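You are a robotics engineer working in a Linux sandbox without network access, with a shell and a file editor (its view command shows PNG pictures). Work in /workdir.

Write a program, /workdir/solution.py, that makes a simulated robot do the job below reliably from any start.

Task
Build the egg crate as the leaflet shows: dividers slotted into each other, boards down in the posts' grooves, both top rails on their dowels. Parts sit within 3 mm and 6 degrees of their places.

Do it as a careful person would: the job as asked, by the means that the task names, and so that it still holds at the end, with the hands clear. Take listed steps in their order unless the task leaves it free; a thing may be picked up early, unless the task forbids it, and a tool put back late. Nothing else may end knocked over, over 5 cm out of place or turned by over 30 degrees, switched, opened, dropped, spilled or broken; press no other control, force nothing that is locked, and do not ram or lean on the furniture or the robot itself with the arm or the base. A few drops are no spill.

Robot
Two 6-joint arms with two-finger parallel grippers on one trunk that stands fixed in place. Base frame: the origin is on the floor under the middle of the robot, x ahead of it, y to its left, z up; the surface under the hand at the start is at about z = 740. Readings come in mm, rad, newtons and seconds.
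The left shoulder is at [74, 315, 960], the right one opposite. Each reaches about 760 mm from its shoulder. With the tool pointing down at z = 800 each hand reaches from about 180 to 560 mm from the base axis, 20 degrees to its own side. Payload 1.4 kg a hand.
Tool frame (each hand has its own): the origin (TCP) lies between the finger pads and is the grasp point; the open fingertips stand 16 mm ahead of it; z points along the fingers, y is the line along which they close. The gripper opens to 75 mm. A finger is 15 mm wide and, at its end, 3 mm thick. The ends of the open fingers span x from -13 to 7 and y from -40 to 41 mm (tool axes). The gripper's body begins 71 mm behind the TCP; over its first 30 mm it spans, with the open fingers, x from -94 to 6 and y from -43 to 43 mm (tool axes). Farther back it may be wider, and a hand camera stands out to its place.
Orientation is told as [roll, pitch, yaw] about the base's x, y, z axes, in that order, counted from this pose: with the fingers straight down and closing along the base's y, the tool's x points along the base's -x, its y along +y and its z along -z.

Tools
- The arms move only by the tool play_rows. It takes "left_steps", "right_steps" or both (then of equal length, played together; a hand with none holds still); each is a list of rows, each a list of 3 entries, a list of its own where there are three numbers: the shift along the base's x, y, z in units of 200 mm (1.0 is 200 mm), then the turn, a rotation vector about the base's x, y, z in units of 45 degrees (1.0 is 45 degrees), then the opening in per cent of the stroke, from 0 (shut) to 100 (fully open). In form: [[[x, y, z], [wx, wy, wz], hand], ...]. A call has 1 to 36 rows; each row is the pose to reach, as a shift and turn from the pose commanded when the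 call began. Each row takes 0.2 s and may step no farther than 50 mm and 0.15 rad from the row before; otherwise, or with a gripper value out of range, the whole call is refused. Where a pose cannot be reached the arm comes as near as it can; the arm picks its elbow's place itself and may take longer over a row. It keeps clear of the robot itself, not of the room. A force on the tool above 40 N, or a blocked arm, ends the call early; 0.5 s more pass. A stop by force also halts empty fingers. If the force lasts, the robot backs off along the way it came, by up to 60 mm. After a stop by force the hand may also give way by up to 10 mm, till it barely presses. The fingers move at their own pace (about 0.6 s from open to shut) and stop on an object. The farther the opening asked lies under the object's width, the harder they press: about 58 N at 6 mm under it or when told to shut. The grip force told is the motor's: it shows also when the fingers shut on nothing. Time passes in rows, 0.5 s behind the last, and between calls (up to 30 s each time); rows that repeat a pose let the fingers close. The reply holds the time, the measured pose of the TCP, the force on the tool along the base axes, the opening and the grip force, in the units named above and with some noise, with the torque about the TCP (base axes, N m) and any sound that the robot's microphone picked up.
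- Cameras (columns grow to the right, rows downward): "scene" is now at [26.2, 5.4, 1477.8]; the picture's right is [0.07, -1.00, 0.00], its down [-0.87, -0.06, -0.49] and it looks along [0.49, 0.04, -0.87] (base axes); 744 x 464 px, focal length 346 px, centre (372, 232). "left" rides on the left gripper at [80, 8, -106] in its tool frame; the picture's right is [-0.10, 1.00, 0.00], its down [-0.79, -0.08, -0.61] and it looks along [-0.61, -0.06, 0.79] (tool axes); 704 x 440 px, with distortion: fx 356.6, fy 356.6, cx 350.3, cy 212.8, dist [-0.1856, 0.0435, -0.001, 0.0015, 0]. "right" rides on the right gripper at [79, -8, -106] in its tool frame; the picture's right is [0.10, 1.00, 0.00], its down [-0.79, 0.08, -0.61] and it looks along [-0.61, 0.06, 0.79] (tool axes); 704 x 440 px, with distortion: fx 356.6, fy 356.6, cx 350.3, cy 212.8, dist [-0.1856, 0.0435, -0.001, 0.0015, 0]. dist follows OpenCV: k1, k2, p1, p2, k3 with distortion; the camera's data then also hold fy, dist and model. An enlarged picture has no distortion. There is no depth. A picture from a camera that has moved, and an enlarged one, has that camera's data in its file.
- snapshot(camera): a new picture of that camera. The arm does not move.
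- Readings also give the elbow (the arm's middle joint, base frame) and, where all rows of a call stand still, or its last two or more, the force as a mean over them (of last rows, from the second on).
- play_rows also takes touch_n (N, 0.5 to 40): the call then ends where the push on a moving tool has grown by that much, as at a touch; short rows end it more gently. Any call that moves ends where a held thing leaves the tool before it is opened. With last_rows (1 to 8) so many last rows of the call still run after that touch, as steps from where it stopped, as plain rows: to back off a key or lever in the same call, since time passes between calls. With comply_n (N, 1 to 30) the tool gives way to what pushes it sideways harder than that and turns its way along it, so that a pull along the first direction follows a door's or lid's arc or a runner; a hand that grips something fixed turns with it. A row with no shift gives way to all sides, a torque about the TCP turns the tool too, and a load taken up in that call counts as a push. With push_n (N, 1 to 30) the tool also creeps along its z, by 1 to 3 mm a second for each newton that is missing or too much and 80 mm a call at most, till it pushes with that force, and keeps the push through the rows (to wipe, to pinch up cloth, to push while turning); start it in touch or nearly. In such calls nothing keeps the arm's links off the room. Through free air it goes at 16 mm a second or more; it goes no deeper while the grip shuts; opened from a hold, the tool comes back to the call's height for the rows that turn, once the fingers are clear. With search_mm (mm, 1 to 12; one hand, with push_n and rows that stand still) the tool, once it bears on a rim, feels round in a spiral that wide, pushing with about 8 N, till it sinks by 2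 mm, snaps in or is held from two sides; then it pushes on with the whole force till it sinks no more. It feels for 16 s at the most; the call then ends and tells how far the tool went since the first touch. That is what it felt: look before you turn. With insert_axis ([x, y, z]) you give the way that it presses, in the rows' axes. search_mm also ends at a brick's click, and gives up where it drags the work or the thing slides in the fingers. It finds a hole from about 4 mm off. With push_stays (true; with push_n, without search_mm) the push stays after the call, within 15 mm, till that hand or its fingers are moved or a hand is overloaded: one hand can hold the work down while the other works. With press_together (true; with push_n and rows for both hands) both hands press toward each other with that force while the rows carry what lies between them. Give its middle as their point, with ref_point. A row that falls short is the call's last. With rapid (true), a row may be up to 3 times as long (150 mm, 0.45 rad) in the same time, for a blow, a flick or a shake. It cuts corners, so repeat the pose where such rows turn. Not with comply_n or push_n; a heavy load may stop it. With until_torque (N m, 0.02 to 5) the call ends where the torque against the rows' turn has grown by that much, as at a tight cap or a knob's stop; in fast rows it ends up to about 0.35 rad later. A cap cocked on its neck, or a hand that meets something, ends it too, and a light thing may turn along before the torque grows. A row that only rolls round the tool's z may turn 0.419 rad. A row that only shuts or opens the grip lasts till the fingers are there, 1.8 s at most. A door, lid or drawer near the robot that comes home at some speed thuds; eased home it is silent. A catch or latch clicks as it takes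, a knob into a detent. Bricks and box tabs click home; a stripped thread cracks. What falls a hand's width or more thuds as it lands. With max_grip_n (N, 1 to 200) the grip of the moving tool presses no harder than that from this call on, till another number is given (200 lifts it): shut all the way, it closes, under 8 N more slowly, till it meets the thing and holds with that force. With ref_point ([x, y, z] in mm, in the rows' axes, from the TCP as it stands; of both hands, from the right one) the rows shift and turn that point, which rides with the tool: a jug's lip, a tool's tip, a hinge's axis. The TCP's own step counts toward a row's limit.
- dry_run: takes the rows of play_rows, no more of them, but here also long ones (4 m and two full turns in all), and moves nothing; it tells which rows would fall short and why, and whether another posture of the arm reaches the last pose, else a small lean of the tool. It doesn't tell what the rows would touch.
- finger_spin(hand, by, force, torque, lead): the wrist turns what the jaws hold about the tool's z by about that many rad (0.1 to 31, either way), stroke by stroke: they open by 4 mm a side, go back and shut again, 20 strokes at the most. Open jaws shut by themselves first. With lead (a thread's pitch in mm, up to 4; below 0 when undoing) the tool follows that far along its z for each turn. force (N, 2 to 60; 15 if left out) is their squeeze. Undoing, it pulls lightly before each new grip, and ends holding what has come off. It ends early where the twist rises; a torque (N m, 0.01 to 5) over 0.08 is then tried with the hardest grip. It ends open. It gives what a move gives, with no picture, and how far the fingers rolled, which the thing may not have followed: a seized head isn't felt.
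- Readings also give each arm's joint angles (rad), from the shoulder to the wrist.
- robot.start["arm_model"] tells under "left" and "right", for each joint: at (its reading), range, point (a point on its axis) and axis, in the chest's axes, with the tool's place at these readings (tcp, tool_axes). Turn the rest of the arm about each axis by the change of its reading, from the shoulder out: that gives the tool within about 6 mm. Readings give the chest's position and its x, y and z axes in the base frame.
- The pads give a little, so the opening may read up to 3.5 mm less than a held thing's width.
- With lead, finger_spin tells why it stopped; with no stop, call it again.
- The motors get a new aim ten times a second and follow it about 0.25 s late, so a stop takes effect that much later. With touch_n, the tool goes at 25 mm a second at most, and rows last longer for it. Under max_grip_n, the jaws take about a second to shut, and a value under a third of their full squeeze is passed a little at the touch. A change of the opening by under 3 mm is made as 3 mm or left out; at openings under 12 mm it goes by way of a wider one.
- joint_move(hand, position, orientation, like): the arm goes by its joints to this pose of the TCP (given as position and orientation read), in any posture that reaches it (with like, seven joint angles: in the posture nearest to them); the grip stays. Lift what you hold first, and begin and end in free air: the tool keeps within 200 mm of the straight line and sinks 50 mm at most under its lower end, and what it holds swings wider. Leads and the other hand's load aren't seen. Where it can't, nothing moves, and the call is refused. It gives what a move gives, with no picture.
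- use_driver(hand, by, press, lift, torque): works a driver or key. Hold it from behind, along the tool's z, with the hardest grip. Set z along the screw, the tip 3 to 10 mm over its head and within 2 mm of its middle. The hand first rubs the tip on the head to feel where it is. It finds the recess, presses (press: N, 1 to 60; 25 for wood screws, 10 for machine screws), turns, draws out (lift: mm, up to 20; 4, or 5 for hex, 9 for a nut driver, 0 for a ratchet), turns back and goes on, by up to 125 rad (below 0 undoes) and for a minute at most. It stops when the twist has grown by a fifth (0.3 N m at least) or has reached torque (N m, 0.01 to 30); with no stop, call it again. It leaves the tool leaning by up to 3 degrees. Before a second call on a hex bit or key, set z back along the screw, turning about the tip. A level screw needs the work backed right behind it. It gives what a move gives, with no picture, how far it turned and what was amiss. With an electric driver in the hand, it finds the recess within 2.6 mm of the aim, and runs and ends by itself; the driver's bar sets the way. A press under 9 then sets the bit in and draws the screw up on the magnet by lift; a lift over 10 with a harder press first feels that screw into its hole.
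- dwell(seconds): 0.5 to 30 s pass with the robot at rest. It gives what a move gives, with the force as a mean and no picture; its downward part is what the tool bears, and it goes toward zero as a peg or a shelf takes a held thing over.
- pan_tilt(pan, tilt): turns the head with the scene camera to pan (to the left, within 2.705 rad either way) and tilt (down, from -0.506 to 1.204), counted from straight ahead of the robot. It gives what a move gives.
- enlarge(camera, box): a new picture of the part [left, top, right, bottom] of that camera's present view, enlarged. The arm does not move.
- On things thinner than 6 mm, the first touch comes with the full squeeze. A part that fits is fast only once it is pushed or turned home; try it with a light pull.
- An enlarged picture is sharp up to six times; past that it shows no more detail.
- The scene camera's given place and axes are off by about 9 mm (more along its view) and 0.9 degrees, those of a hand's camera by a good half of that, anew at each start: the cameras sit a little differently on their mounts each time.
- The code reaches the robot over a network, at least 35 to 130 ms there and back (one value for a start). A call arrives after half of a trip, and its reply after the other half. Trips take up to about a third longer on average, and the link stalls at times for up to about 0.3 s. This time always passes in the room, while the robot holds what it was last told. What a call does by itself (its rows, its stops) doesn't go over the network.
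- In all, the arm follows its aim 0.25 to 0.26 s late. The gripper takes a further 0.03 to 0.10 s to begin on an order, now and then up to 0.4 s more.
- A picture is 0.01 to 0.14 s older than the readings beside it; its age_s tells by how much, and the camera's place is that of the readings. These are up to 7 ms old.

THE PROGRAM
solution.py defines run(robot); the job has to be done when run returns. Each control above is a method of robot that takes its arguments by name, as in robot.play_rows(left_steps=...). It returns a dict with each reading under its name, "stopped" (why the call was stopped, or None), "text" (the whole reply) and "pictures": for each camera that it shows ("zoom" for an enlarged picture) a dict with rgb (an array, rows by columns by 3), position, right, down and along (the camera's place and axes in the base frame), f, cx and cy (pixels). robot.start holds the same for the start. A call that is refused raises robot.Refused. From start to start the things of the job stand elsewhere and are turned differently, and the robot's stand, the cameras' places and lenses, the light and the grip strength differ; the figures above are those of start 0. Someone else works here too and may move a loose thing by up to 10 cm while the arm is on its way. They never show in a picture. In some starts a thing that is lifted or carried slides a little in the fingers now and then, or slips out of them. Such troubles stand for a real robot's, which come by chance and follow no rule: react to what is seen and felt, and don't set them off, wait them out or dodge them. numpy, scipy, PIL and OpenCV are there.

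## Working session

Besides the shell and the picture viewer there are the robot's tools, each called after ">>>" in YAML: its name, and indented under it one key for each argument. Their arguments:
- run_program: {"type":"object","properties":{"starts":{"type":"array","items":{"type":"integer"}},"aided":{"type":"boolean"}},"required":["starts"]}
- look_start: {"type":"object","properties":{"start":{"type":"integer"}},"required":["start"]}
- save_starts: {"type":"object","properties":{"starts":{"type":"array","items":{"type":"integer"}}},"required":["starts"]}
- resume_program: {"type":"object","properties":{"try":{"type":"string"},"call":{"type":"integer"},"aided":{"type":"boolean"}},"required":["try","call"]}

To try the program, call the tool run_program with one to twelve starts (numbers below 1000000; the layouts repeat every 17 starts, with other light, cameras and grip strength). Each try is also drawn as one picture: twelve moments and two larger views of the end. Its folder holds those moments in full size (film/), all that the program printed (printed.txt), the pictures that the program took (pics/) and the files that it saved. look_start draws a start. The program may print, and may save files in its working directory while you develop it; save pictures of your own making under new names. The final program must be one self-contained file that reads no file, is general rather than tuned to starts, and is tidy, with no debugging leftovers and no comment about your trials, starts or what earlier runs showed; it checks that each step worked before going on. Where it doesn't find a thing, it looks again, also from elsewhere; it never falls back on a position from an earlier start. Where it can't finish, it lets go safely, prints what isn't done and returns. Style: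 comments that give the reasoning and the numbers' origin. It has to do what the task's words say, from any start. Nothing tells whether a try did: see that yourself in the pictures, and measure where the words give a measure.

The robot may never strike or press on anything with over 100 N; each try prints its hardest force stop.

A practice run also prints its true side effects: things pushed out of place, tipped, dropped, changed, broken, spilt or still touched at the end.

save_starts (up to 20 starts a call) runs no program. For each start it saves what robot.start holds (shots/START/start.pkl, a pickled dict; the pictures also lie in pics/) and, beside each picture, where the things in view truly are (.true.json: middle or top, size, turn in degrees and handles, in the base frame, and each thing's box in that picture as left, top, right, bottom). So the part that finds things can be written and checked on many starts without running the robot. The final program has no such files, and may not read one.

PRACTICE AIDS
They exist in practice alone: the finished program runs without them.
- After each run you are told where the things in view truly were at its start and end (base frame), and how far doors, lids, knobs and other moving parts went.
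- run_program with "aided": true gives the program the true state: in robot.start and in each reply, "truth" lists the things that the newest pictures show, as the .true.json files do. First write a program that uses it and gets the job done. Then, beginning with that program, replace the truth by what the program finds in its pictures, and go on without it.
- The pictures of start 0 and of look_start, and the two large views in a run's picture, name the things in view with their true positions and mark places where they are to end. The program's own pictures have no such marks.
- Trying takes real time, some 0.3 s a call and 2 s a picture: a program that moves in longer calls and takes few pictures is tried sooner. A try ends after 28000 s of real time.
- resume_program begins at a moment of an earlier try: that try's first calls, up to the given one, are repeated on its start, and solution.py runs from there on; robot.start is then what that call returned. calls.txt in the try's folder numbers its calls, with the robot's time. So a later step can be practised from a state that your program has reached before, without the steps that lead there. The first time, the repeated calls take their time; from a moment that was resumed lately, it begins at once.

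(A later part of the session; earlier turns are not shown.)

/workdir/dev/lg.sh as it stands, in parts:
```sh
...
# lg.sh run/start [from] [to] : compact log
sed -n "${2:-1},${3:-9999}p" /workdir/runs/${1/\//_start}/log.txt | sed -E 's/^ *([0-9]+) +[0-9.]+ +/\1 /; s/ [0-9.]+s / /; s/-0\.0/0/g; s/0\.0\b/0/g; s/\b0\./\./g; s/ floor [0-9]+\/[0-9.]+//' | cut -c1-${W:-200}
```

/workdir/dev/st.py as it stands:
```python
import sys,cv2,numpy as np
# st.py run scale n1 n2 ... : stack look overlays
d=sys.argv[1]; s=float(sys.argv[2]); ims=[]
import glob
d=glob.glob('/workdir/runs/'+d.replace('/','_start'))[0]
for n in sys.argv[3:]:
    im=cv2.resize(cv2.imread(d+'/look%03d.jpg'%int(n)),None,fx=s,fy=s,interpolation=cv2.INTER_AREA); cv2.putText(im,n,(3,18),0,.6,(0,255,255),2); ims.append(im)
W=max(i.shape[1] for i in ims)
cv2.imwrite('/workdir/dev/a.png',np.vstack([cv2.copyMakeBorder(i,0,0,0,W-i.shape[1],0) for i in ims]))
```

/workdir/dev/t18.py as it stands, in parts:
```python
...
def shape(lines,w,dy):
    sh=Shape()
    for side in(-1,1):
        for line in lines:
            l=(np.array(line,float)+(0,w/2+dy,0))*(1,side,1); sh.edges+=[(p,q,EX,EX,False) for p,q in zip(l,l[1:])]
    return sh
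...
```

```bash
cd /workdir; awk '$1>=1043 && $1<=1206' runs/027_start57/log.txt | cut -c1-230 | sed 's/  */ /g' | cut -d' ' -f2,4- | sed -E 's/ [0-9]+\/[01]\.[0-9]+//g; s/ [0-9.]+s / /' | head -90
```

```text
1225.9 floor[-0.0 0.0 -0.0] @[360.2 1.9 90.1] z1008.7
1225.9 long divider OK [-0.8 -0.7 0.6 -1.0 0.0 -0.0]
1225.9 long divider OK [-1.0 -0.6 0.5 -0.9 0.1 -0.0]
1225.9 cross divider OK [0.3 -0.4 0.2 0.4 -0.2 0.1]
1225.9 cross divider OK [-0.1 -0.2 0.1 0.7 -0.1 0.3]
1225.9 cross divider OK [-0.3 0.7 0.2 -0.1 0.2 0.2]
1225.9 post OK [0.4 0.3 0.1 -0.0 -0.1 0.2]
1225.9 post OK [-0.0 0.4 -0.2 0.2 -0.1 -0.4]
1225.9 post OK [-0.4 -0.4 0.3 0.2 0.0 0.3]
1225.9 post OK [-0.1 -0.0 -0.1 0.1 -0.0 0.3]
1225.9 side board OK [-0.2 -0.6 0.3 -0.9 -0.0 -0.2]
1225.9 right
1225.9 side board
1225.9 left side board 
1236.3 hand[-0.3 0.4 0.7 -0.2 0.1 0.1] side[-0.4 0.1 0.1] @[359.9 225.4 -130.9] z843.7
1238.9 [1.8 1.0 1.5 -0.3 0.3 0.2] 0 pulses -> 0.65 [1.8 1.0 1.5 -0.3 0.3 0.2]
1238.9 hand[0.6 -0.2 0.1 -0.0 0.0 0.1] side[-0.1 -0.0 0.0] @[359.9 225.4 -130.9] z827.6
1241.5 [1.5 0.9 1.4 -0.2 0.2 0.0] 0 pulses -> 0.57 [1.5 0.9 1.4 -0.2 0.2 0.0]
1241.5 hand[-0.1 0.2 0.2 0.1 -0.0 0.0] side[0.0 0.0 -0.0] @[359.9 225.4 -130.9] z804.1
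1249.2 [1.4 1.1 1.5 -0.2 0.2 0.0] 6 pulses -> 1.30 [0.9 1.0 -0.0 0.0 0.1 0.1]
1250.4 5.1 w6 d19 cost 0.3 q [-7.2 23.4 27.9 34.8 8.0 -56.1]
1254.0 hand[-0.2 0.2 -0.1 0.0 0.1 -0.1] side[-0.7 0.2 0.7 0.3 1.0 0.1]
1254.0 right
1254.0 side board [0.0 79.0]
1265.2 q [-57.6 30.5 -12.1 65.7 -2.4 31.6]
1265.2 hand[-0.1 -1.1 0.2 0.0 -0.1 0.1] side[2.0 0.0 2.7 0.0 -1.1 -0.1] floor[0.0 -0.1 0.0] AT[2.4 2.3 102.0 0.2 -1.3 0.2]
1268.6 [8.2 14.7] -> [0.6 1.6 -3.5 0.2 -0.6 0.3]
1276.1 [-0.0 -0.6 1.4 0.1 0.4 -0.3] 5 pulses -> 0.91 [-0.4 -0.7 -0.9 -0.1 0.1 0.1]
1276.1 hand[-0.0 0.3 0.0 0.0 0.0 -0.0] side[-0.4 -0.1 -0.3 0.0 0.6 -0.1] floor[-0.0 0.1 -0.0] AT[-1.5 -0.5 87.2 -0.4 1.0 -0.2]
1278.4 [11.8] [-0.0 12.4 -0.9 0.8 -1.1 0.8]
1278.4 [1.4 1.5] -> [0.0 0.8 1.4 0.3 -0.0 -0.2]
1278.4 hand[0.1 0.2 0.0 -0.0 -0.0 -0.0] side[0.3 0.0 0.1 0.1 -0.2 -0.0] floor[0.0 -0.1 0.1] AT[0.8 0.9 80.0 0.3 -0.2 -0.2]
1293.7 [0.6 -0.8 -2.2 0.7 2.7 0.1] 12 pulses -> 1.63 [-0.4 2.0 -0.3 1.9 0.5 -0.2]
1293.7 hand[0.3 0.2 0.0 -0.0 0.0 -0.0] side[-0.2 0.0 0.2 0.0 0.3 -0.0] floor[-0.0 0.1 -0.0] AT[-2.8 -0.7 77.5 1.6 2.2 -0.2]
1309.2 [-0.2 2.3 -0.5 2.0 0.3 -0.2] 12 pulses -> 1.34 [-0.1 1.7 -0.4 1.6 0.2 -0.3]
1309.2 hand[0.2 -0.1 -0.2 0.0 -0.0 -0.1] side[-0.1 0.1 0.1 0.1 -0.1 -0.0] floor[0.0 -0.0 0.1] AT[-2.7 -0.2 77.6 1.3 2.2 0.0]
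1311.5 [12.0] [0.3 12.5 -0.0 1.0 -0.8 0.3]
1311.5 [-0.2 2.5] -> [1.5 1.2 1.2 2.1 -0.8 0.1]
1311.5 hand[-0.2 0.2 -0.0 -0.0 -0.1 -0.0] side[0.1 0.0 -0.3 0.0 -0.2 0.0] floor[-0.0 -0.0 -0.0] AT[-0.1 1.4 69.6 2.1 1.0 0.1]
1311.5 [-13.8 -8.6] -> [4.3 1.9 -11.0 2.4 -1.5 0.1]
1316.7 [0.6 -0.3 2.9 0.6 0.3 0.2] 2 pulses -> 0.56 [-0.2 0.1 0.2 0.3 -0.0 -0.1]
1316.7 hand[0.2 0.1 0.0 0.0 0.0 -0.1] side[-0.1 0.1 0.4 0.1 0.2 0.0] floor[-0.0 -0.0 -0.0] AT[-4.0 0.0 77.1 0.1 2.7 0.1]
1321.3 [-0.1 -0.0 -0.3 0.4 -0.2 -0.2] 3 pulses -> 0.85 [0.0 0.1 -0.1 0.4 -0.2 -0.0]
1321.3 hand[-0.0 -0.0 -0.0 0.0 0.0 0.0] side[0.2 0.1 0.4 0.1 -0.1 -0.0] floor[-0.0 0.0 -0.0] AT[-3.8 -0.2 77.3 0.1 2.6 -0.1]
1323.5 [11.4] [0.0 12.3 1.3 -0.8 0.2 -0.0]
1323.5 [-0.2 0.9] -> [0.4 1.2 0.3 0.8 -0.3 -0.1]
1323.5 hand[0.1 -0.0 0.3 0.0 0.0 0.0] side[-0.1 -0.0 0.2 0.0 -0.4 -0.0] floor[0.1 -0.0 0.0] AT[-1.1 1.5 69.1 0.9 1.1 -0.1]
1339.0 [-1.5 -0.8 2.1 1.2 1.3 -0.1] 12 pulses -> 1.36 [-0.2 1.9 -0.2 1.6 0.2 -0.2]
1339.0 hand[-0.3 -0.6 -0.2 0.0 -0.0 0.1] side[0.2 0.1 -0.3 0.0 0.2 0.0] floor[-0.1 0.0 -0.0] AT[-0.7 -0.1 70.5 1.3 2.5 -0.2]
1351.1 [-0.9 1.0 -0.0 1.6 0.0 -0.3] 9 pulses -> 0.95 [-0.6 1.3 -0.2 1.1 -0.0 -0.2]
1351.1 hand[0.1 0.3 0.0 -0.0 0.0 -0.1] side[-0.1 0.0 0.7 0.0 0.0 0.0] floor[0.0 -0.0 0.0] AT[-0.3 -1.3 71.3 0.8 2.5 -0.1]
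1358.1 [-0.6 1.3 -0.9 1.1 -0.0 -0.6] 5 pulses -> 0.97 [-0.3 1.6 -0.7 1.1 0.0 -0.2]
1358.1 hand[-0.0 -0.1 0.1 0.0 -0.0 0.0] side[-0.0 0.0 0.0 0.0 0.0 -0.0] floor[0.0 0.1 -0.0] AT[-0.2 -1.7 71.1 0.9 2.5 -0.5]
1360.3 [11.9] [1.2 13.3 -1.3 1.1 -1.0 1.2]
1360.3 [0.3 2.0] -> [1.0 0.6 1.2 1.6 -0.5 0.4]
1360.3 hand[-0.3 -0.4 -0.0 0.0 -0.0 0.1] side[-0.0 0.0 -0.5 0.0 0.1 -0.0] floor[-0.0 -0.1 0.0] AT[2.3 -0.1 62.9 1.6 1.5 -0.5]
1375.7 [65.5 60.3] -> [1.1 0.7 3.8 0.4 -0.0 -0.1]
1376.9 hand[-0.2 0.1 -0.5 -0.1 -0.0 0.0] side[1.8 0.0 -0.6 -0.0 -1.7 0.0] floor[0.1 0.2 0.0] AT[2.8 0.0 3.5 0.3 -1.7 -0.0]
1382.3 [0.7 6.4] -> [1.6 -0.3 2.9 -0.1 -0.5 -0.0]
1383.5 hand[0.1 -0.2 -0.0 -0.0 0.0 0.0] side[2.1 -0.0 0.2 -0.0 -1.7 0.0] floor[-0.0 -0.2 0.0] AT[3.9 0.0 3.1 -0.2 -2.3 -0.1]
1389.0 [-0.7 7.0] -> [2.5 0.1 2.3 -0.3 -0.9 -0.0]
1390.2 hand[-0.1 -0.2 -0.1 0.0 0.0 0.0] side[1.4 -0.0 0.4 -0.0 -1.3 0.0] floor[-0.0 0.1 -0.0] AT[4.0 0.0 2.7 -0.3 -2.2 -0.0]
1395.2 [-1.0 6.5] -> [2.3 0.6 1.7 0.0 -0.6 0.0]
1396.4
```

```bash
cd /workdir; awk '$1>=1150 && $1<=1410' runs/027_start57/log.txt | sed 's/  */ /g' | sed -E 's/ [0-9]+\/[01]\.[0-9]+//g; s/ [0-9.]+s / /' | grep -E "look#|lowered|RETREAT" | sed -E 's/hand\[[^]]*\]//; s/floor\[[^]]*\]//' | cut -c1-140 | awk 'NR<12 || NR>36'; cat dev/lo.py | head -30
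```

```text
1150 1339.0 look#216  side[0.2 0.1 -0.3 0.0 0.2 0.0]  AT[-0.7 -0.1 70.5 1.3 2.5 -0.2]
1162 1351.1 look#217  side[-0.1 0.0 0.7 0.0 0.0 0.0]  AT[-0.3 -1.3 71.3 0.8 2.5 -0.1]
1170 1358.1 look#218  side[-0.0 0.0 0.0 0.0 0.0 -0.0]  AT[-0.2 -1.7 71.1 0.9 2.5 -0.5]
1171 1360.3 lowered [0.3 2.0] -> [1.0 0.6 1.2 1.6 -0.5 0.4]
1174 1360.3 look#219  side[-0.0 0.0 -0.5 0.0 0.1 -0.0]  AT[2.3 -0.1 62.9 1.6 1.5 -0.5]
1183 1375.7 lowered [65.5 60.3] -> [1.1 0.7 3.8 0.4 -0.0 -0.1]
1187 1376.9 look#220  side[1.8 0.0 -0.6 -0.0 -1.7 0.0]  AT[2.8 0.0 3.5 0.3 -1.7 -0.0]
1190 1382.3 lowered [0.7 6.4] -> [1.6 -0.3 2.9 -0.1 -0.5 -0.0]
1194 1383.5 look#221  side[2.1 -0.0 0.2 -0.0 -1.7 0.0]  AT[3.9 0.0 3.1 -0.2 -2.3 -0.1]
1197 1389.0 lowered [-0.7 7.0] -> [2.5 0.1 2.3 -0.3 -0.9 -0.0]
1201 1390.2 look#222  side[1.4 -0.0 0.4 -0.0 -1.3 0.0]  AT[4.0 0.0 2.7 -0.3 -2.2 -0.0]
1379 1569.2 look#240  side[-0.3 0.0 -0.4 0.0 0.3 0.0]  AT[3.5 -3.9 68.7 0.2 2.2 -2.5]
1385 1574.0 look#241  side[-0.1 -0.0 -0.2 0.0 0.0 -0.0]  AT[0.7 -4.4 70.4 0.1 2.6 -2.0]
1386 1576.6 lowered [-2.2 -0.5] -> [2.7 1.3 -1.2 0.9 -0.5 0.0]
1389 1576.6 look#242  side[-0.1 -0.0 0.5 0.0 -0.0 -0.0]  AT[3.9 -1.8 61.3 1.0 1.3 -1.8]
1404 1600.7 lowered [63.6 59.0] -> [-6.0 -1.2 22.5 -0.4 1.2 -0.2]
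1408 1601.9 look#243  side[40.2 0.6 22.7 0.6 -24.1 0.3]  AT[34.3 -0.9 44.7 0.1 -22.8 0.2]
1408 1601.9 RETREAT
import sys,cv2,numpy as np,glob
d=glob.glob('/workdir/runs/'+sys.argv[1].replace('/','_start'))[0]; s=float(sys.argv[2]); ims=[]
for n in sys.argv[3:]:
    im=cv2.resize(cv2.imread(d+'/loc%03d.jpg'%int(n)),None,fx=s,fy=s,interpolation=cv2.INTER_AREA); cv2.putText(im,n,(3,18),0,.6,(0,255,255),2); ims.append(im)
W=max(i.shape[1] for i in ims)
cv2.imwrite('/workdir/dev/a.png',np.vstack([cv2.copyMakeBorder(i,0,0,0,W-i.shape[1],0) for i in ims]))
```

```bash
cd /workdir; python3 dev/st.py 027/57 0.8 222 243
```

```text
(no output)
```

View /workdir/dev/a.png

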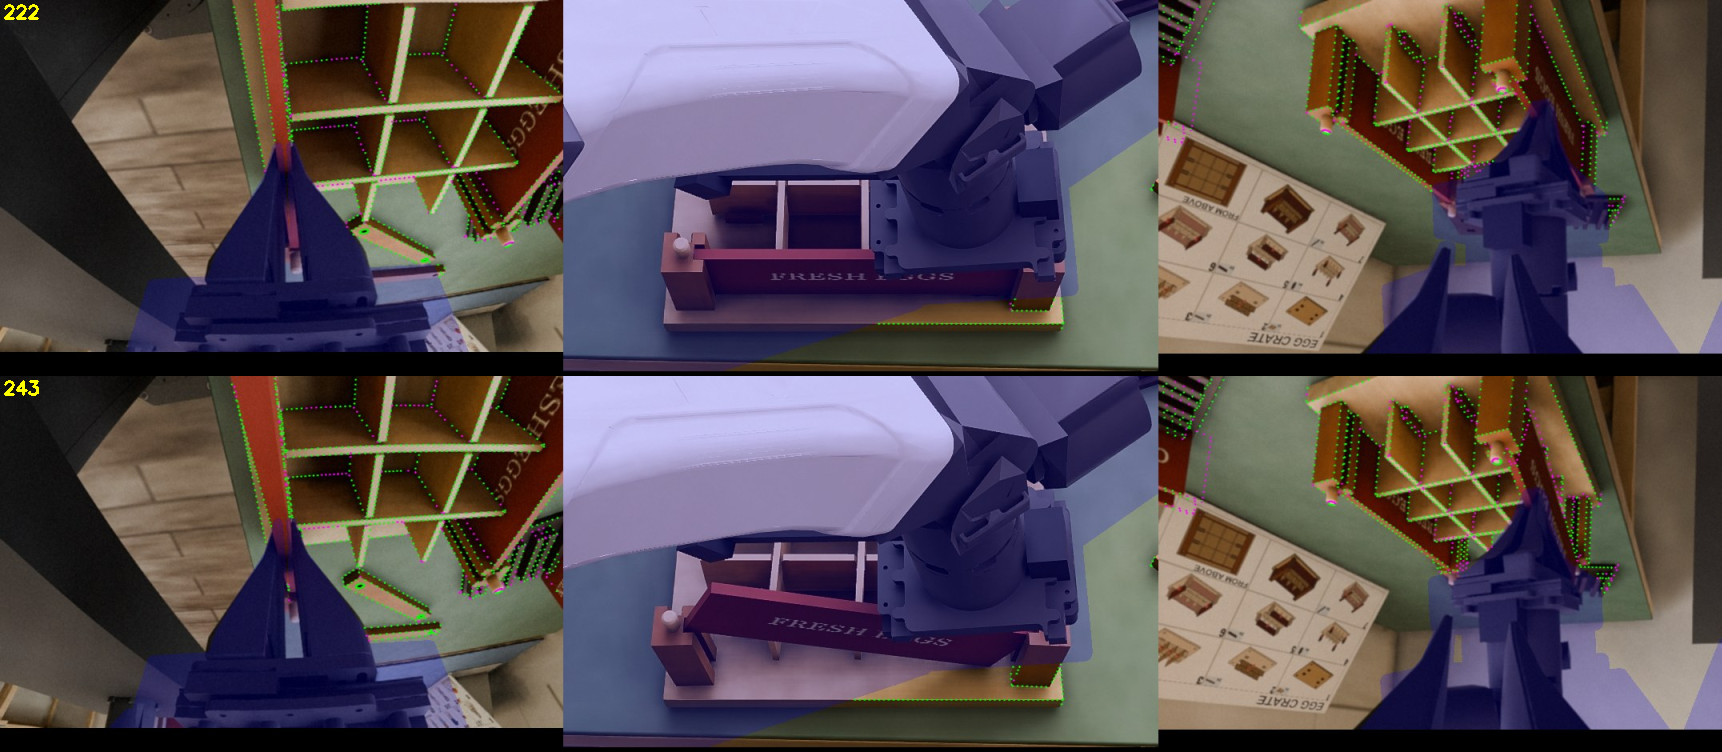

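```bash
cd /workdir; cat dev/raw.py; ls runs/027_start57/pics | awk -F_ '$1>=1197 && $1<=1203' | head -20; sed -n 1196,1203p runs/027_start57/calls.txt; cat src/30_vision.py
```

```text
import cv2,numpy as np,glob,sys,os
# raw.py run/start width cols call... : the raw pictures of snapshot/enlarge calls
d='/workdir/runs/'+sys.argv[1].replace('/','_start'); W=int(sys.argv[2]); C=int(sys.argv[3])
calls=[int(l.split()[0]) for l in open(d+'/calls.txt') if l.split()[-1] in('snapshot','enlarge')]
files=sorted(glob.glob(d+'/pics/*.png'),key=lambda f:int(os.path.basename(f).split('_')[0]))
files=files[len(files)-len(calls):]
ims=[]
for n in map(int,sys.argv[4:]):
    im=cv2.imread(files[calls.index(n)]); im=(255*(im/255.)**.7).astype(np.uint8); im=cv2.resize(im,(W,W*5//8),interpolation=cv2.INTER_CUBIC)
    cv2.putText(im,str(n),(3,18),0,.6,(0,255,255),2); ims.append(im)
while len(ims)%C: ims.append(ims[0]*0)
cv2.imwrite('/workdir/dev/a.png',np.vstack([np.hstack(ims[k:k+C]) for k in range(0,len(ims),C)]))
1196 1388.2 s play_rows
1197 1389.0 s play_rows
1198 1390.2 s play_rows
1199 1390.2 s snapshot
1200 1390.3 s enlarge
1201 1390.5 s enlarge
1202 1392.8 s play_rows
1203 1394.4 s play_rows
# ----------------------------------------------------------------------------
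# Vision: the edges of the known shapes are fitted to the edges in the pictures
# ----------------------------------------------------------------------------
def given_pose(picture):
    axes = np.c_[picture["right"], picture["down"], picture["along"]]
    return pose(picture["position"], Rotation.from_matrix(axes).as_matrix())


class View:
    """One picture, with the frame of its camera (x right, y down, z along)."""

    def __init__(self, picture, camera):
        self.camera = camera
        self.rgb = np.asarray(picture["rgb"])
        self.size = np.array(self.rgb.shape[1::-1])
        self.f = np.array([picture["f"], picture.get("fy", picture["f"])], float)
        # The given centre counts from the picture's corner, an index from the first pixel's middle.
        self.centre = np.array([picture["cx"], picture["cy"]], float) - 0.5
        self.dist = np.asarray(picture.get("dist", np.zeros(5)), float)
        # The root evens out the contrast of edges in shade and in full light.
        self.tone = cv2.GaussianBlur(np.sqrt(self.rgb.astype(np.float32) + 8) * 16, (0, 0), 0.7)
        self.cover(np.zeros(self.rgb.shape[:2], np.uint8))

    def cover(self, blind):
        """Leaves out the pixels in a mask."""
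        self.blind, self._distances = blind, None

    @property
    def distances(self):
        if self._distances is None:
            self._distances = edge_distances(self, self.blind)
        return self._distances

    def pixels(self, local):
        """Pixels of points in the camera's axes."""
        x, y = np.moveaxis(local[..., :2] / np.maximum(local[..., 2:], 1.0), -1, 0)
        if self.dist.any():
            k1, k2, p1, p2, k3 = self.dist
            r2 = x * x + y * y
            gain = 1 + r2 * (k1 + r2 * (k2 + r2 * k3))
            gain = np.where(r2 < 3, gain, 1.0)  # the lens formula only holds inside the picture
            x, y = (x * gain + 2 * p1 * x * y + p2 * (r2 + 2 * x * x),
                    y * gain + p1 * (r2 + 2 * y * y) + 2 * p2 * x * y)
        return np.stack([x, y], -1) * self.f + self.centre

    def project(self, points):
        return self.pixels(apply(inv(self.camera.world), points))

    def rays(self, pixels):
        """Directions, in the camera's axes, of pixels."""
        K = np.array([[self.f[0], 0, self.centre[0]], [0, self.f[1], self.centre[1]], [0, 0, 1]])
        xy = cv2.undistortPointsIter(np.asarray(pixels, float).reshape(-1, 1, 2), K, self.dist, None, None,
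                                     (cv2.TERM_CRITERIA_COUNT, 30, 0))[:, 0]
        return np.c_[xy, np.ones(len(xy))]

    def inside(self, uv, margin=4):
        u, v = np.moveaxis(np.clip(uv.round(), 0, self.size - 1).astype(int), -1, 0)
        return ((uv > margin) & (uv < self.size - 1 - margin)).all(-1) & (self.blind[v, u] == 0)

    def faces(self, points):
        """Whether the box round some points reaches into the picture."""
        local = apply(inv(self.camera.world), points)
        uv = self.pixels(local[local[:, 2] > 20])
        return len(uv) > 0 and (uv.max(0) > 0).all() and (uv.min(0) < self.size).all()

    def read(self, image, uv):
        """The image at pixels of any array shape, interpolated."""
        points = uv.reshape(-1, 2).astype(np.float32)
        padded = np.resize(points, (len(points) // 1024 + 1, 1024, 2))  # remap takes 32767 a side at most
        out = cv2.remap(image, padded, None, cv2.INTER_LINEAR, borderMode=cv2.BORDER_REPLICATE)
        return out.reshape(-1, *image.shape[2:])[:len(points)].reshape(*uv.shape[:-1], *image.shape[2:])


def hidden(eye, points, bodies, inset=0.25):
    """Which points lie behind a box of a body. The inset keeps a box from hiding its own edges."""
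    out = np.zeros(len(points), bool)
    for body in bodies:
        back = inv(body.world)
        start = apply(back, eye).astype(np.float32)
        rays = (apply(back, points) - start).astype(np.float32)
        scale = (1 / np.where(np.abs(rays) < 1e-6, 1e-6, rays)).T
        boxes = body.shape.boxes + np.array([[inset], [-inset]])

        def crosses(box, columns):
            t = (box - start).astype(np.float32)[:, :, None] * columns
            enter, leave = np.minimum(*t).max(0), np.maximum(*t).min(0)
            return (enter < leave) & (enter < 1) & (leave > 0)

        near = np.flatnonzero(crosses(np.array([boxes[:, 0].min(0), boxes[:, 1].max(0)]), scale) & ~out)
        if len(near):
            for box in boxes:
                out[near] |= crosses(box, scale[:, near])
    return out


class Marks:
    """The points on the bodies' edges that a view should show, about pitch pixels apart."""

    def __init__(self, view, bodies, screens, pitch=6.0):
        self.view, self.bodies = view, bodies
        eye = view.camera.world[:3, 3]
        owner, rows = [np.zeros(0, int)], [np.zeros((0, 14))]
        for i, body in enumerate(bodies):
            s = body.shape.samples
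            sight = apply(inv(body.world), eye) - s[:, :3]
            span = np.linalg.norm(sight, axis=1)
            faces1, faces2 = ((sight * s[:, k:k + 3]).sum(1) > 0 for k in (6, 9))
            ok = np.where(s[:, 12] > 0, faces1 != faces2, faces1 | faces2)
            across = np.linalg.norm(np.cross(sight, s[:, 3:6]), axis=1) / span
            every = pitch * span / (1.5 * view.f[0] * np.maximum(across, 0.05))
            ok &= s[:, 13] % 2 ** np.clip(np.log2(every).round(), 0, 6) == 0
            rows.append(s[ok])
            owner.append(np.full(ok.sum(), i))
        rows, self.owner = np.concatenate(rows), np.concatenate(owner)
        self.place, self.along = rows[:, :3], rows[:, 3:6]
        self.update()
        self.keep(view.inside(self.uv) & (self.local[:, 2] > 20))
        self.keep(~hidden(eye, self.points, screens))

    def keep(self, which):
        for name in ("owner", "place", "along", "points", "local", "uv", "normal"):
            setattr(self, name, getattr(self, name)[which])

    def update(self):
        poses = np.reshape([b.world for b in self.bodies], (-1, 4, 4))[self.owner]
        self.points = np.einsum("nij,nj->ni", poses[:, :3, :3], self.place) + poses[:, :3, 3]
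        back = inv(self.view.camera.world)
        self.local = apply(back, self.points)
        self.uv = self.view.pixels(self.local)
        ahead = self.local + 0.1 * np.einsum("nij,nj->ni", poses[:, :3, :3], self.along) @ back[:3, :3].T
        self.normal = unit(self.view.pixels(ahead) - self.uv)[:, ::-1] * (1, -1)

    def slopes(self, frames):
        """Pixels across its edge that each mark moves for a nudge of each frame."""
        push = np.stack([((self.view.pixels(self.local + 0.01 * e) - self.uv) * self.normal).sum(1)
                         for e in np.eye(3)], 1) * 100
        out = np.zeros((len(push), len(frames), 6))
        for i, frame in enumerate(frames):
            sign = self.moved_by(frame)
            some = np.flatnonzero(sign)
            to_frame = inv(frame.world) @ self.view.camera.world
            turned = push[some] @ to_frame[:3, :3].T * sign[some, None]
            out[some, i] = np.c_[turned, np.cross(apply(to_frame, self.local[some]), turned)]
        return out.reshape(len(push), -1)

    def moved_by(self, frame):
        """1 where the frame carries the mark, -1 where it carries the camera, 0 for both or neither."""
        return np.array([b.rides_on(frame) for b in self.bodies], int)[self.owner] - self.view.camera.rides_on(frame)

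    def profiles(self, reach):
        """Edge strength along each mark's normal, at whole pixels from -reach to reach."""
        steps = np.arange(-reach - 1, reach + 2.0)
        tangent = self.normal[:, ::-1] * (1, -1)
        line = self.uv[:, None] + steps[:, None] * self.normal[:, None]
        lines = [self.view.read(self.view.tone, line + k * tangent[:, None]) for k in (-2, 0, 2)]
        colour = sum(lines) / 3
        across = np.linalg.norm(colour[:, 2:] - colour[:, :-2], axis=2) / 2
        along = np.linalg.norm(lines[2] - lines[0], axis=2)[:, 1:-1] / 4
        # An edge that runs another way than the model's is not the one looked for.
        return np.maximum(across - 1.5 * np.maximum(along - 1, 0), 0) * self.view.inside(line[:, 1:-1], 1)

    def search(self, reach):
        """Finds the edges within reach: their offsets and how sure each is (0 to 1)."""
        strength = self.profiles(reach + 2)
        left, middle, right = strength[:, 1:-3], strength[:, 2:-2], strength[:, 3:-1]
        peak = (middle > left) & (middle >= right) & (middle > FAINT)
        # A sharp step stands out against its flanks, a soft shadow does not.
        crisp = middle - 0.5 * np.minimum(strength[:, :-4], strength[:, 4:])
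        # Sharpening draws a faint echo beside each strong edge.
        peak &= middle > 0.25 * cv2.dilate(strength, np.ones((1, 9)))[:, 2:-2]
        self.offsets = np.arange(-reach, reach + 1) + 0.5 * (right - left) / np.maximum(2 * middle - left - right, 1e-6)
        self.sure = peak * np.clip(crisp / CLEAR, 0, 1)
        self.origin, self.searched = self.uv.copy(), self.normal.copy()

    def residuals(self, width):
        """Offset to the likeliest edge of each mark, and its weight."""
        moved = ((self.uv - self.origin) * self.searched).sum(1)
        offsets = self.offsets - moved[:, None]
        weight = self.sure / (1 + (offsets / width) ** 2) ** 2
        best = weight.argmax(1)[:, None]
        return np.take_along_axis(offsets, best, 1)[:, 0], np.take_along_axis(weight, best, 1)[:, 0]


FAINT, CLEAR = 2.0, 7.0  # edge strengths, tone per pixel: just above the grain, and beyond doubt


def fit(views, bodies, screens, free, widths=(4, 2, 1), means=None):
    """Nudges the free frames ({frame: covariance}) till the bodies' edges lie on the pictures'.

    Each frame is drawn towards its mean, or where it starts. Returns the marks of each view and
    each frame's new covariance."""
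    means = {frame: (means or {}).get(frame, frame.local) for frame in free}
    stiffness = block_diag(*[np.linalg.inv(C + 1e-12 * np.eye(6)) for C in free.values()])
    for width in widths:
        marks = [Marks(view, bodies, screens) for view in views]
        marks = [m for m in marks if len(m.uv)]
        for m in marks:
            m.search(int(3 * width + 1))
        for _ in range(4):
            H = stiffness.copy()
            b = stiffness @ np.concatenate([twist_between(f.local, means[f]) for f in free])
            for m in marks:
                offset, weight = m.residuals(width)
                # Neighbouring marks err alike, so each counts as good to a whole width only.
                J = m.slopes(list(free)) * np.sqrt(weight)[:, None] / width
                H += J.T @ J
                b += J.T @ (offset * np.sqrt(weight) / width)
            for frame, step in zip(free, np.linalg.solve(H, b).reshape(-1, 6)):
                frame.local = nudge(frame.local, step)
            for m in marks:
                m.update()
    C = np.linalg.inv(H)
    return marks, {frame: C[6 * i:6 * i + 6, 6 * i:6 * i + 6] for i, frame in enumerate(free)}


def support(marks, frame=None):
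    """How many marks there are (of those that a frame moves), and the share of them that lie on an edge."""
    hits = [np.zeros(0)]
    for m in marks:
        hits.append((m.residuals(1.0)[1] > 0.15)[slice(None) if frame is None else m.moved_by(frame) != 0])
    hits = np.concatenate(hits)
    return len(hits), hits.mean() if len(hits) else 0.0


def merit(marks, frame):
    """The number of a frame's marks that lie on an edge, less a share of those that don't."""
    count, share = support(marks, frame)
    return count * (share - 0.4)


def edge_distances(view, blind):
    """For each of 8 directions, the distance of every pixel to an edge, outside a mask, that runs that way."""
    gx, gy = (cv2.Sobel(view.tone, cv2.CV_32F, *order) / 8 for order in ((1, 0), (0, 1)))
    xx, yy, xy = (gx * gx).sum(2), (gy * gy).sum(2), (gx * gy).sum(2)
    angle = 0.5 * np.arctan2(2 * xy, xx - yy)
    strength = np.sqrt(xx + yy) * 10
    dx, dy = ((strength * f(angle)).astype(np.int16) for f in (np.cos, np.sin))
    edges = (cv2.Canny(dx, dy, 7 * CLEAR, 12 * CLEAR, L2gradient=True) > 0) & (blind == 0)
    return np.stack([cv2.distanceTransform(np.uint8(~edges | (np.abs(wrap(angle - k * np.pi / 8, np.pi)) > 0.3)),
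                                           cv2.DIST_L2, 3) for k in range(8)])


def hunt(views, bodies, screens, frame, covariance, rng, tries=1500):
    """Moves a frame that may be many pixels off to where most of its edges meet the pictures' edges.

    Draws poses from the covariance, then ever closer round the best ones."""
    sets = []
    for view in views:
        m = Marks(view, bodies, screens, pitch=10)
        m.keep(m.moved_by(frame) != 0)
        m.keep(rng.permutation(len(m.uv))[:300])
        if len(m.uv):
            way = np.round(np.arctan2(m.normal[:, 1], m.normal[:, 0]) * 8 / np.pi).astype(int) % 8
            sets.append((view, apply(inv(frame.world), m.points), way, inv(view.camera.world) @ frame.world))
    if not sets:
        return
    root = np.linalg.cholesky(covariance + 1e-12 * np.eye(6))

    def shown(view, points, to_camera, draws):
        twists = draws @ root.T
        R, t = Rotation.from_rotvec(twists[:, 3:]).as_matrix(), twists[:, None, :3]
        moved = (points - t) @ R if view.camera.rides_on(frame) else points @ R.transpose(0, 2, 1) + t
        return view.pixels(apply(to_camera, moved).astype(np.float32))

    # How many pixels one standard deviation makes sets the first blur.
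    probe = np.r_[np.zeros((1, 6)), np.eye(6)]
    sway = max(np.sqrt(((uv[1:] - uv[0]) ** 2).sum((0, 2)).mean())
               for uv in (shown(v, p, T, probe) for v, p, _, T in sets))
    if sway < 2:
        return
    draws = np.r_[np.zeros((1, 6)), rng.normal(size=(tries, 6)) * 1.2]
    step = 0.35
    for _ in range(5):
        blur, score = max(1.5, 0.45 * step * sway), 0
        for view, points, way, to_camera in sets:
            uv = shown(view, points, to_camera, draws)
            u, v = np.moveaxis(np.clip(uv.round(), 0, view.size - 1).astype(int), -1, 0)
            near = 1 / (1 + (view.distances[way, v, u] / blur) ** 2)
            score = score + np.where(view.inside(uv, 0), near, 0.25).sum(1)
        score = score / sum(len(s[1]) for s in sets) - 0.004 * (draws ** 2).sum(1)
        best = draws[np.argsort(-score)[:max(4, int(step * 90))]]
        draws = np.r_[best, best[rng.integers(len(best), size=tries // 2)] + step * rng.normal(size=(tries // 2, 6))]
        step *= 0.5
    frame.local = nudge(frame.local, root @ best[0])
```

```bash
cd /workdir; python3 dev/raw.py 027/57 900 2 1200 1201 && echo ok
```

```text
ok
```

View /workdir/dev/a.png

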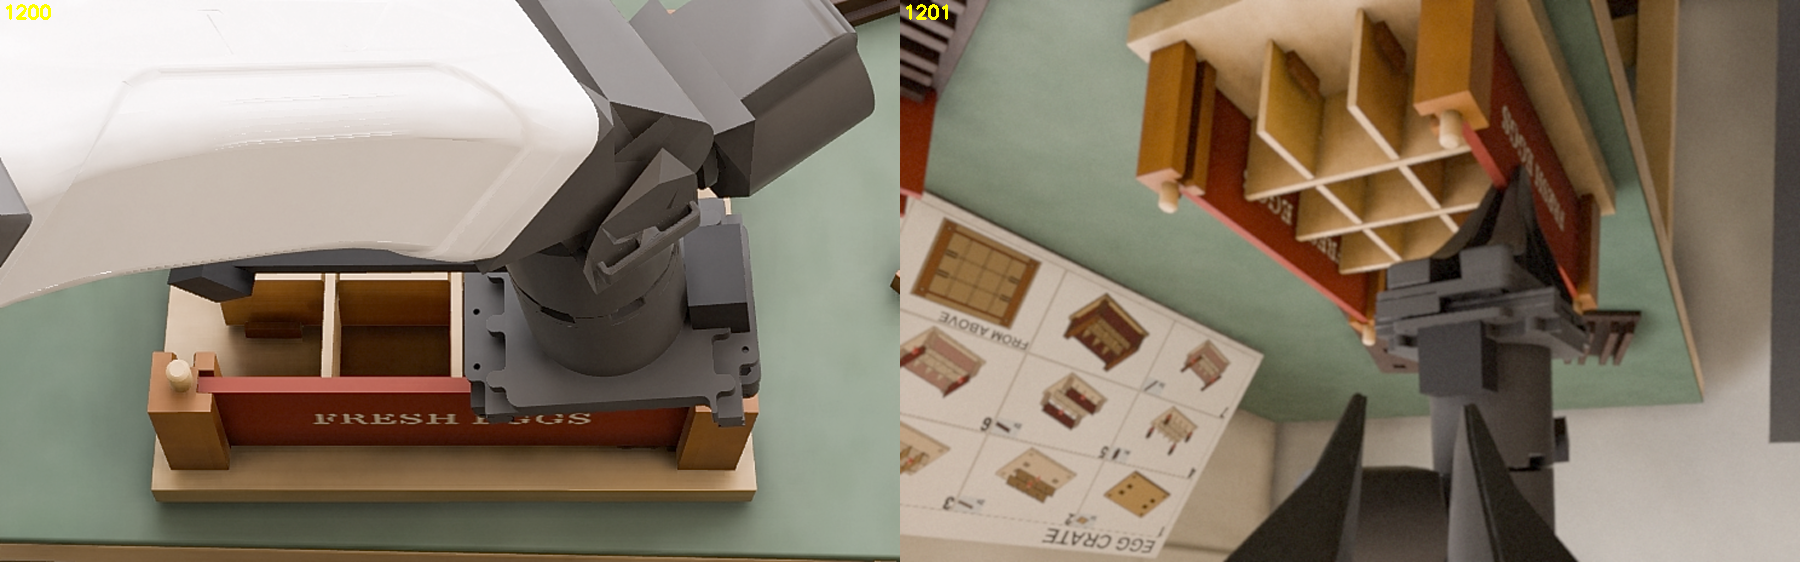

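```bash
cd /workdir; python3 - <<'E'
import cv2,numpy as np,glob,os
d='/workdir/runs/027_start57'
calls=[int(l.split()[0]) for l in open(d+'/calls.txt') if l.split()[-1] in('snapshot','enlarge')]
files=sorted(glob.glob(d+'/pics/*.png'),key=lambda f:int(os.path.basename(f).split('_')[0]))
files=files[len(files)-len(calls):]
out=[]
for n in (1186,1193,1200):
    im=cv2.imread(files[calls.index(n)]); print(im.shape)
    s=im.shape[1]/900
    c=im[int(340*s):int(510*s),int(140*s):int(770*s)]
    c=(255*(c/255.)**.6).astype(np.uint8)
    out.append(cv2.resize(c,(1575,425),interpolation=cv2.INTER_CUBIC))
cv2.imwrite('dev/a.png',np.vstack([out[0],out[2]]))
E
```

```text
(464, 744, 3)
(464, 744, 3)
(464, 744, 3)
```

View /workdir/dev/a.png

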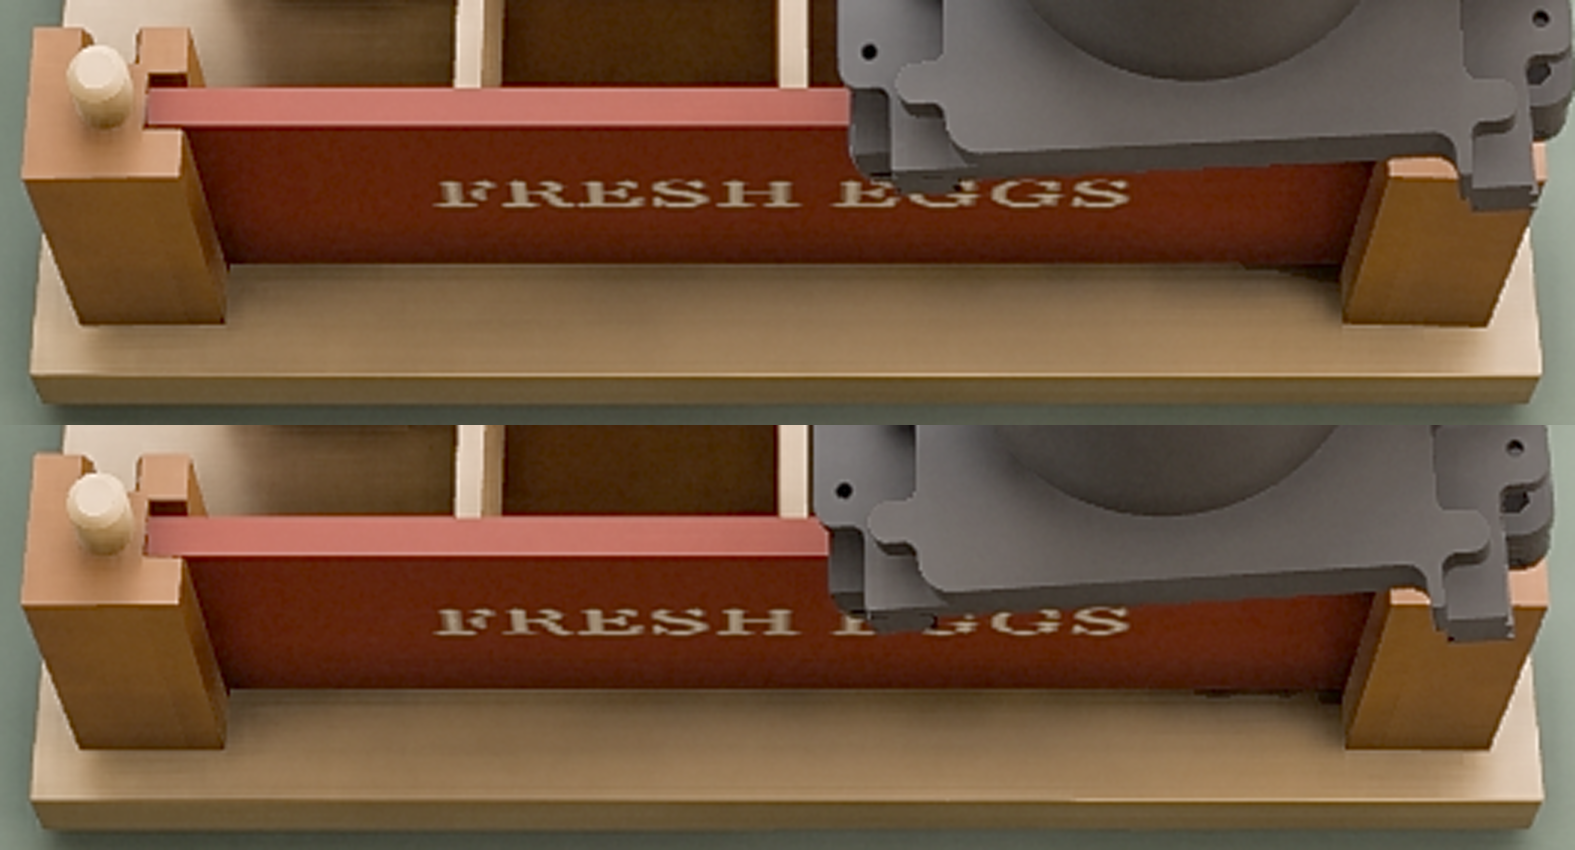

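```bash
cd /workdir; awk '($1>=386 && $1<=388) || ($1>=428 && $1<=452) || ($1>=2178 && $1<=2195)' runs/027_start57/log.txt | sed 's/  */ /g' | cut -c1-200; python3 dev/st.py 027/57 0.55 96 97 357 360
```

```text
 386 461.1 look#81 1.5s 1417/0.75 750/0.96 1029/0.82 hand[-0.4 -1.2 0.3 0.2 0.0 0.2] cross 179/0.81[-0.0 -0.1 -0.1 -0.1 0.1 -0.1] floor 1988/0.87[-0.0 -0.0 0.0] AT[-0.4 -0.0 0.2 -0.1 -0.1 -0.6]
 386 461.1 seat cross divider OK [-0.4 -0.0 0.2 -0.1 -0.1 -0.6]
 386 461.1 slide long stand 
 386 461.1 clear_away top rail 
 386 461.1 park left
 387 470.5 pick top rail
 387 470.5 grip right top rail 
 428 520.8 look#93 1.1s 1348/0.93 917/0.84 1076/0.72 floor 2209/0.89[-0.0 -0.0 -0.0] @[360.1 1.9 90.2] z1005.1
 428 520.8 seat long divider OK [0.0 -0.6 0.6 -1.1 0.2 -0.2]
 428 520.8 seat long divider OK [0.5 -0.5 0.5 -0.8 0.1 -0.1]
 428 520.8 seat cross divider OK [-0.1 0.4 0.1 -0.2 -0.1 -0.3]
 428 520.8 seat cross divider OK [-0.4 0.1 0.2 0.3 -0.1 -0.4]
 428 520.8 watch left
 428 520.8 pick cross divider
 428 520.8 grip right cross divider 
 433 536.0 seek moved cross divider [0.2 0.0 -0.0 0.0 -0.1 -0.2]
 433 536.0 look#94 2.4s 618/0.69 84/1.00 hand[1.2 -0.5 2.8 -0.4 -0.2 -0.4] cross 94/0.68[-0.4 0.5 -0.0 -0.1 -0.1 -0.0]
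 434 539.0 settle [0.2 0.9 -1.3 -0.3 0.3 -0.3] 0 pulses -> 0.58 [0.2 0.9 -1.3 -0.3 0.3 -0.3]
 436 539.0 look#95 0.8s 641/0.61 138/1.00 hand[-0.4 0.0 -0.6 0.0 0.0 -0.1] cross 91/0.63[0.7 -0.0 0.0 -0.1 -0.0 -0.0]
 437 541.9 settle [0.2 0.6 -1.7 -0.2 -0.0 -0.0] 0 pulses -> 0.72 [0.2 0.6 -1.7 -0.2 -0.0 -0.0]
 439 541.9 look#96 0.8s 645/0.63 118/1.00 hand[-0.4 -0.1 -0.1 0.0 -0.1 0.1] cross 92/0.61[-0.4 0.1 0.0 0.1 -0.1 -0.1]
 440 544.1 settle [-0.1 0.4 -1.7 -0.3 -0.1 0.0] 1 pulses -> 0.45 [-0.6 -0.4 -0.4 -0.4 -0.7 0.1]
 441 545.3 gripped 5.9 w4 d18 cost 4.8 q [34.2 70.6 -31.4 36.5 -51.8 -68.3]
 445 549.0 seek moved cross divider [1.6 -2.9 5.7 -1.5 1.3 -1.3]
 445 549.0 look#97 1.2s 788/0.34 69/0.49 cross 76/0.75[0.0 0.0 0.0 0.0 0.0 0.0] long 719/0.26[0.0 0.0 0.0]
 445 549.0 look RAISED Changed the long stand is not where it was
 445 549.0 recover 
 446 551.8 park left
 447 557.0 park right
 451 565.9 seek moved long stand [1.5 0.5 -0.0 -0.0 -0.0 1.7]
 451 565.9 look#98 0.5s 381/0.75 422/0.97 hand[-0.8 -0.1 3.8 -0.1 0.0 -0.0] cross 204/0.95[1.4 -0.3 16.3 -0.4 -4.0 -0.3]
 451 565.9 take_stock long stand
2178 2465.2 look#357 0.7s 892/0.84 123/0.98 1130/0.79 hand[-0.6 0.9 0.3 -0.1 0.0 -0.2] side 215/0.89[0.3 1.0 -1.9 1.0 0.0 -0.1] floor 1841/0.86[-0.0 0.0 0.0] AT[1.2 0.2 0.6 0.6 0.2 -0.1]
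2178 2465.2 seat side board OK [1.2 0.2 0.6 0.6 0.2 -0.1]
2178 2465.2 watch left
2178 2465.2 pick end board
2178 2465.2 grip right end board 
2185 2487.0 seek moved end board [8.8 -1.3 -0.1 1.3 -0.1 0.6]
2185 2487.0 look#358 0.6s 686/0.59 41/1.00 hand[0.3 0.5 -0.1 0.0 0.0 -0.0] end b 76/0.67[8.8 -1.4 -0.2 -0.0 -0.1 0.0]
2187 2491.0 settle [0.8 0.4 -2.7 0.0 0.3 -0.0] 1 pulses -> 0.48 [-2.0 0.1 0.4 0.3 0.3 0.1]
2189 2491.0 look#359 0.5s 683/0.60 80/0.81 hand[-0.5 -0.3 0.5 0.0 -0.0 0.0] end b 71/0.80[3.7 0.4 0.0 0.1 0.1 -0.2]
2190 2493.5 settle [0.8 -0.6 -2.1 0.3 0.2 -0.0] 0 pulses -> 0.86 [0.8 -0.6 -2.1 0.3 0.2 -0.0]
2192 2493.5 seek moved top rail [-4.0 1.5 0.0 0.0 0.0 3.9]
2192 2493.5 look#360 0.6s 611/0.54 91/0.80 hand[1.0 0.4 -0.8 -0.0 0.1 -0.0] end b 63/0.62[0.5 -0.4 -0.1 -0.1 -0.0 -0.1]
2193 2495.5 settle [3.6 0.4 -4.4 0.1 0.4 -0.1] 1 pulses -> 0.48 [-0.5 0.1 -0.6 0.4 0.1 0.2]
2194 2496.7 grip RAISED Halt the fingers closed to 0.0 mm on the end board
2194 2496.7 recover 
2195 2498.3 let_go right
```

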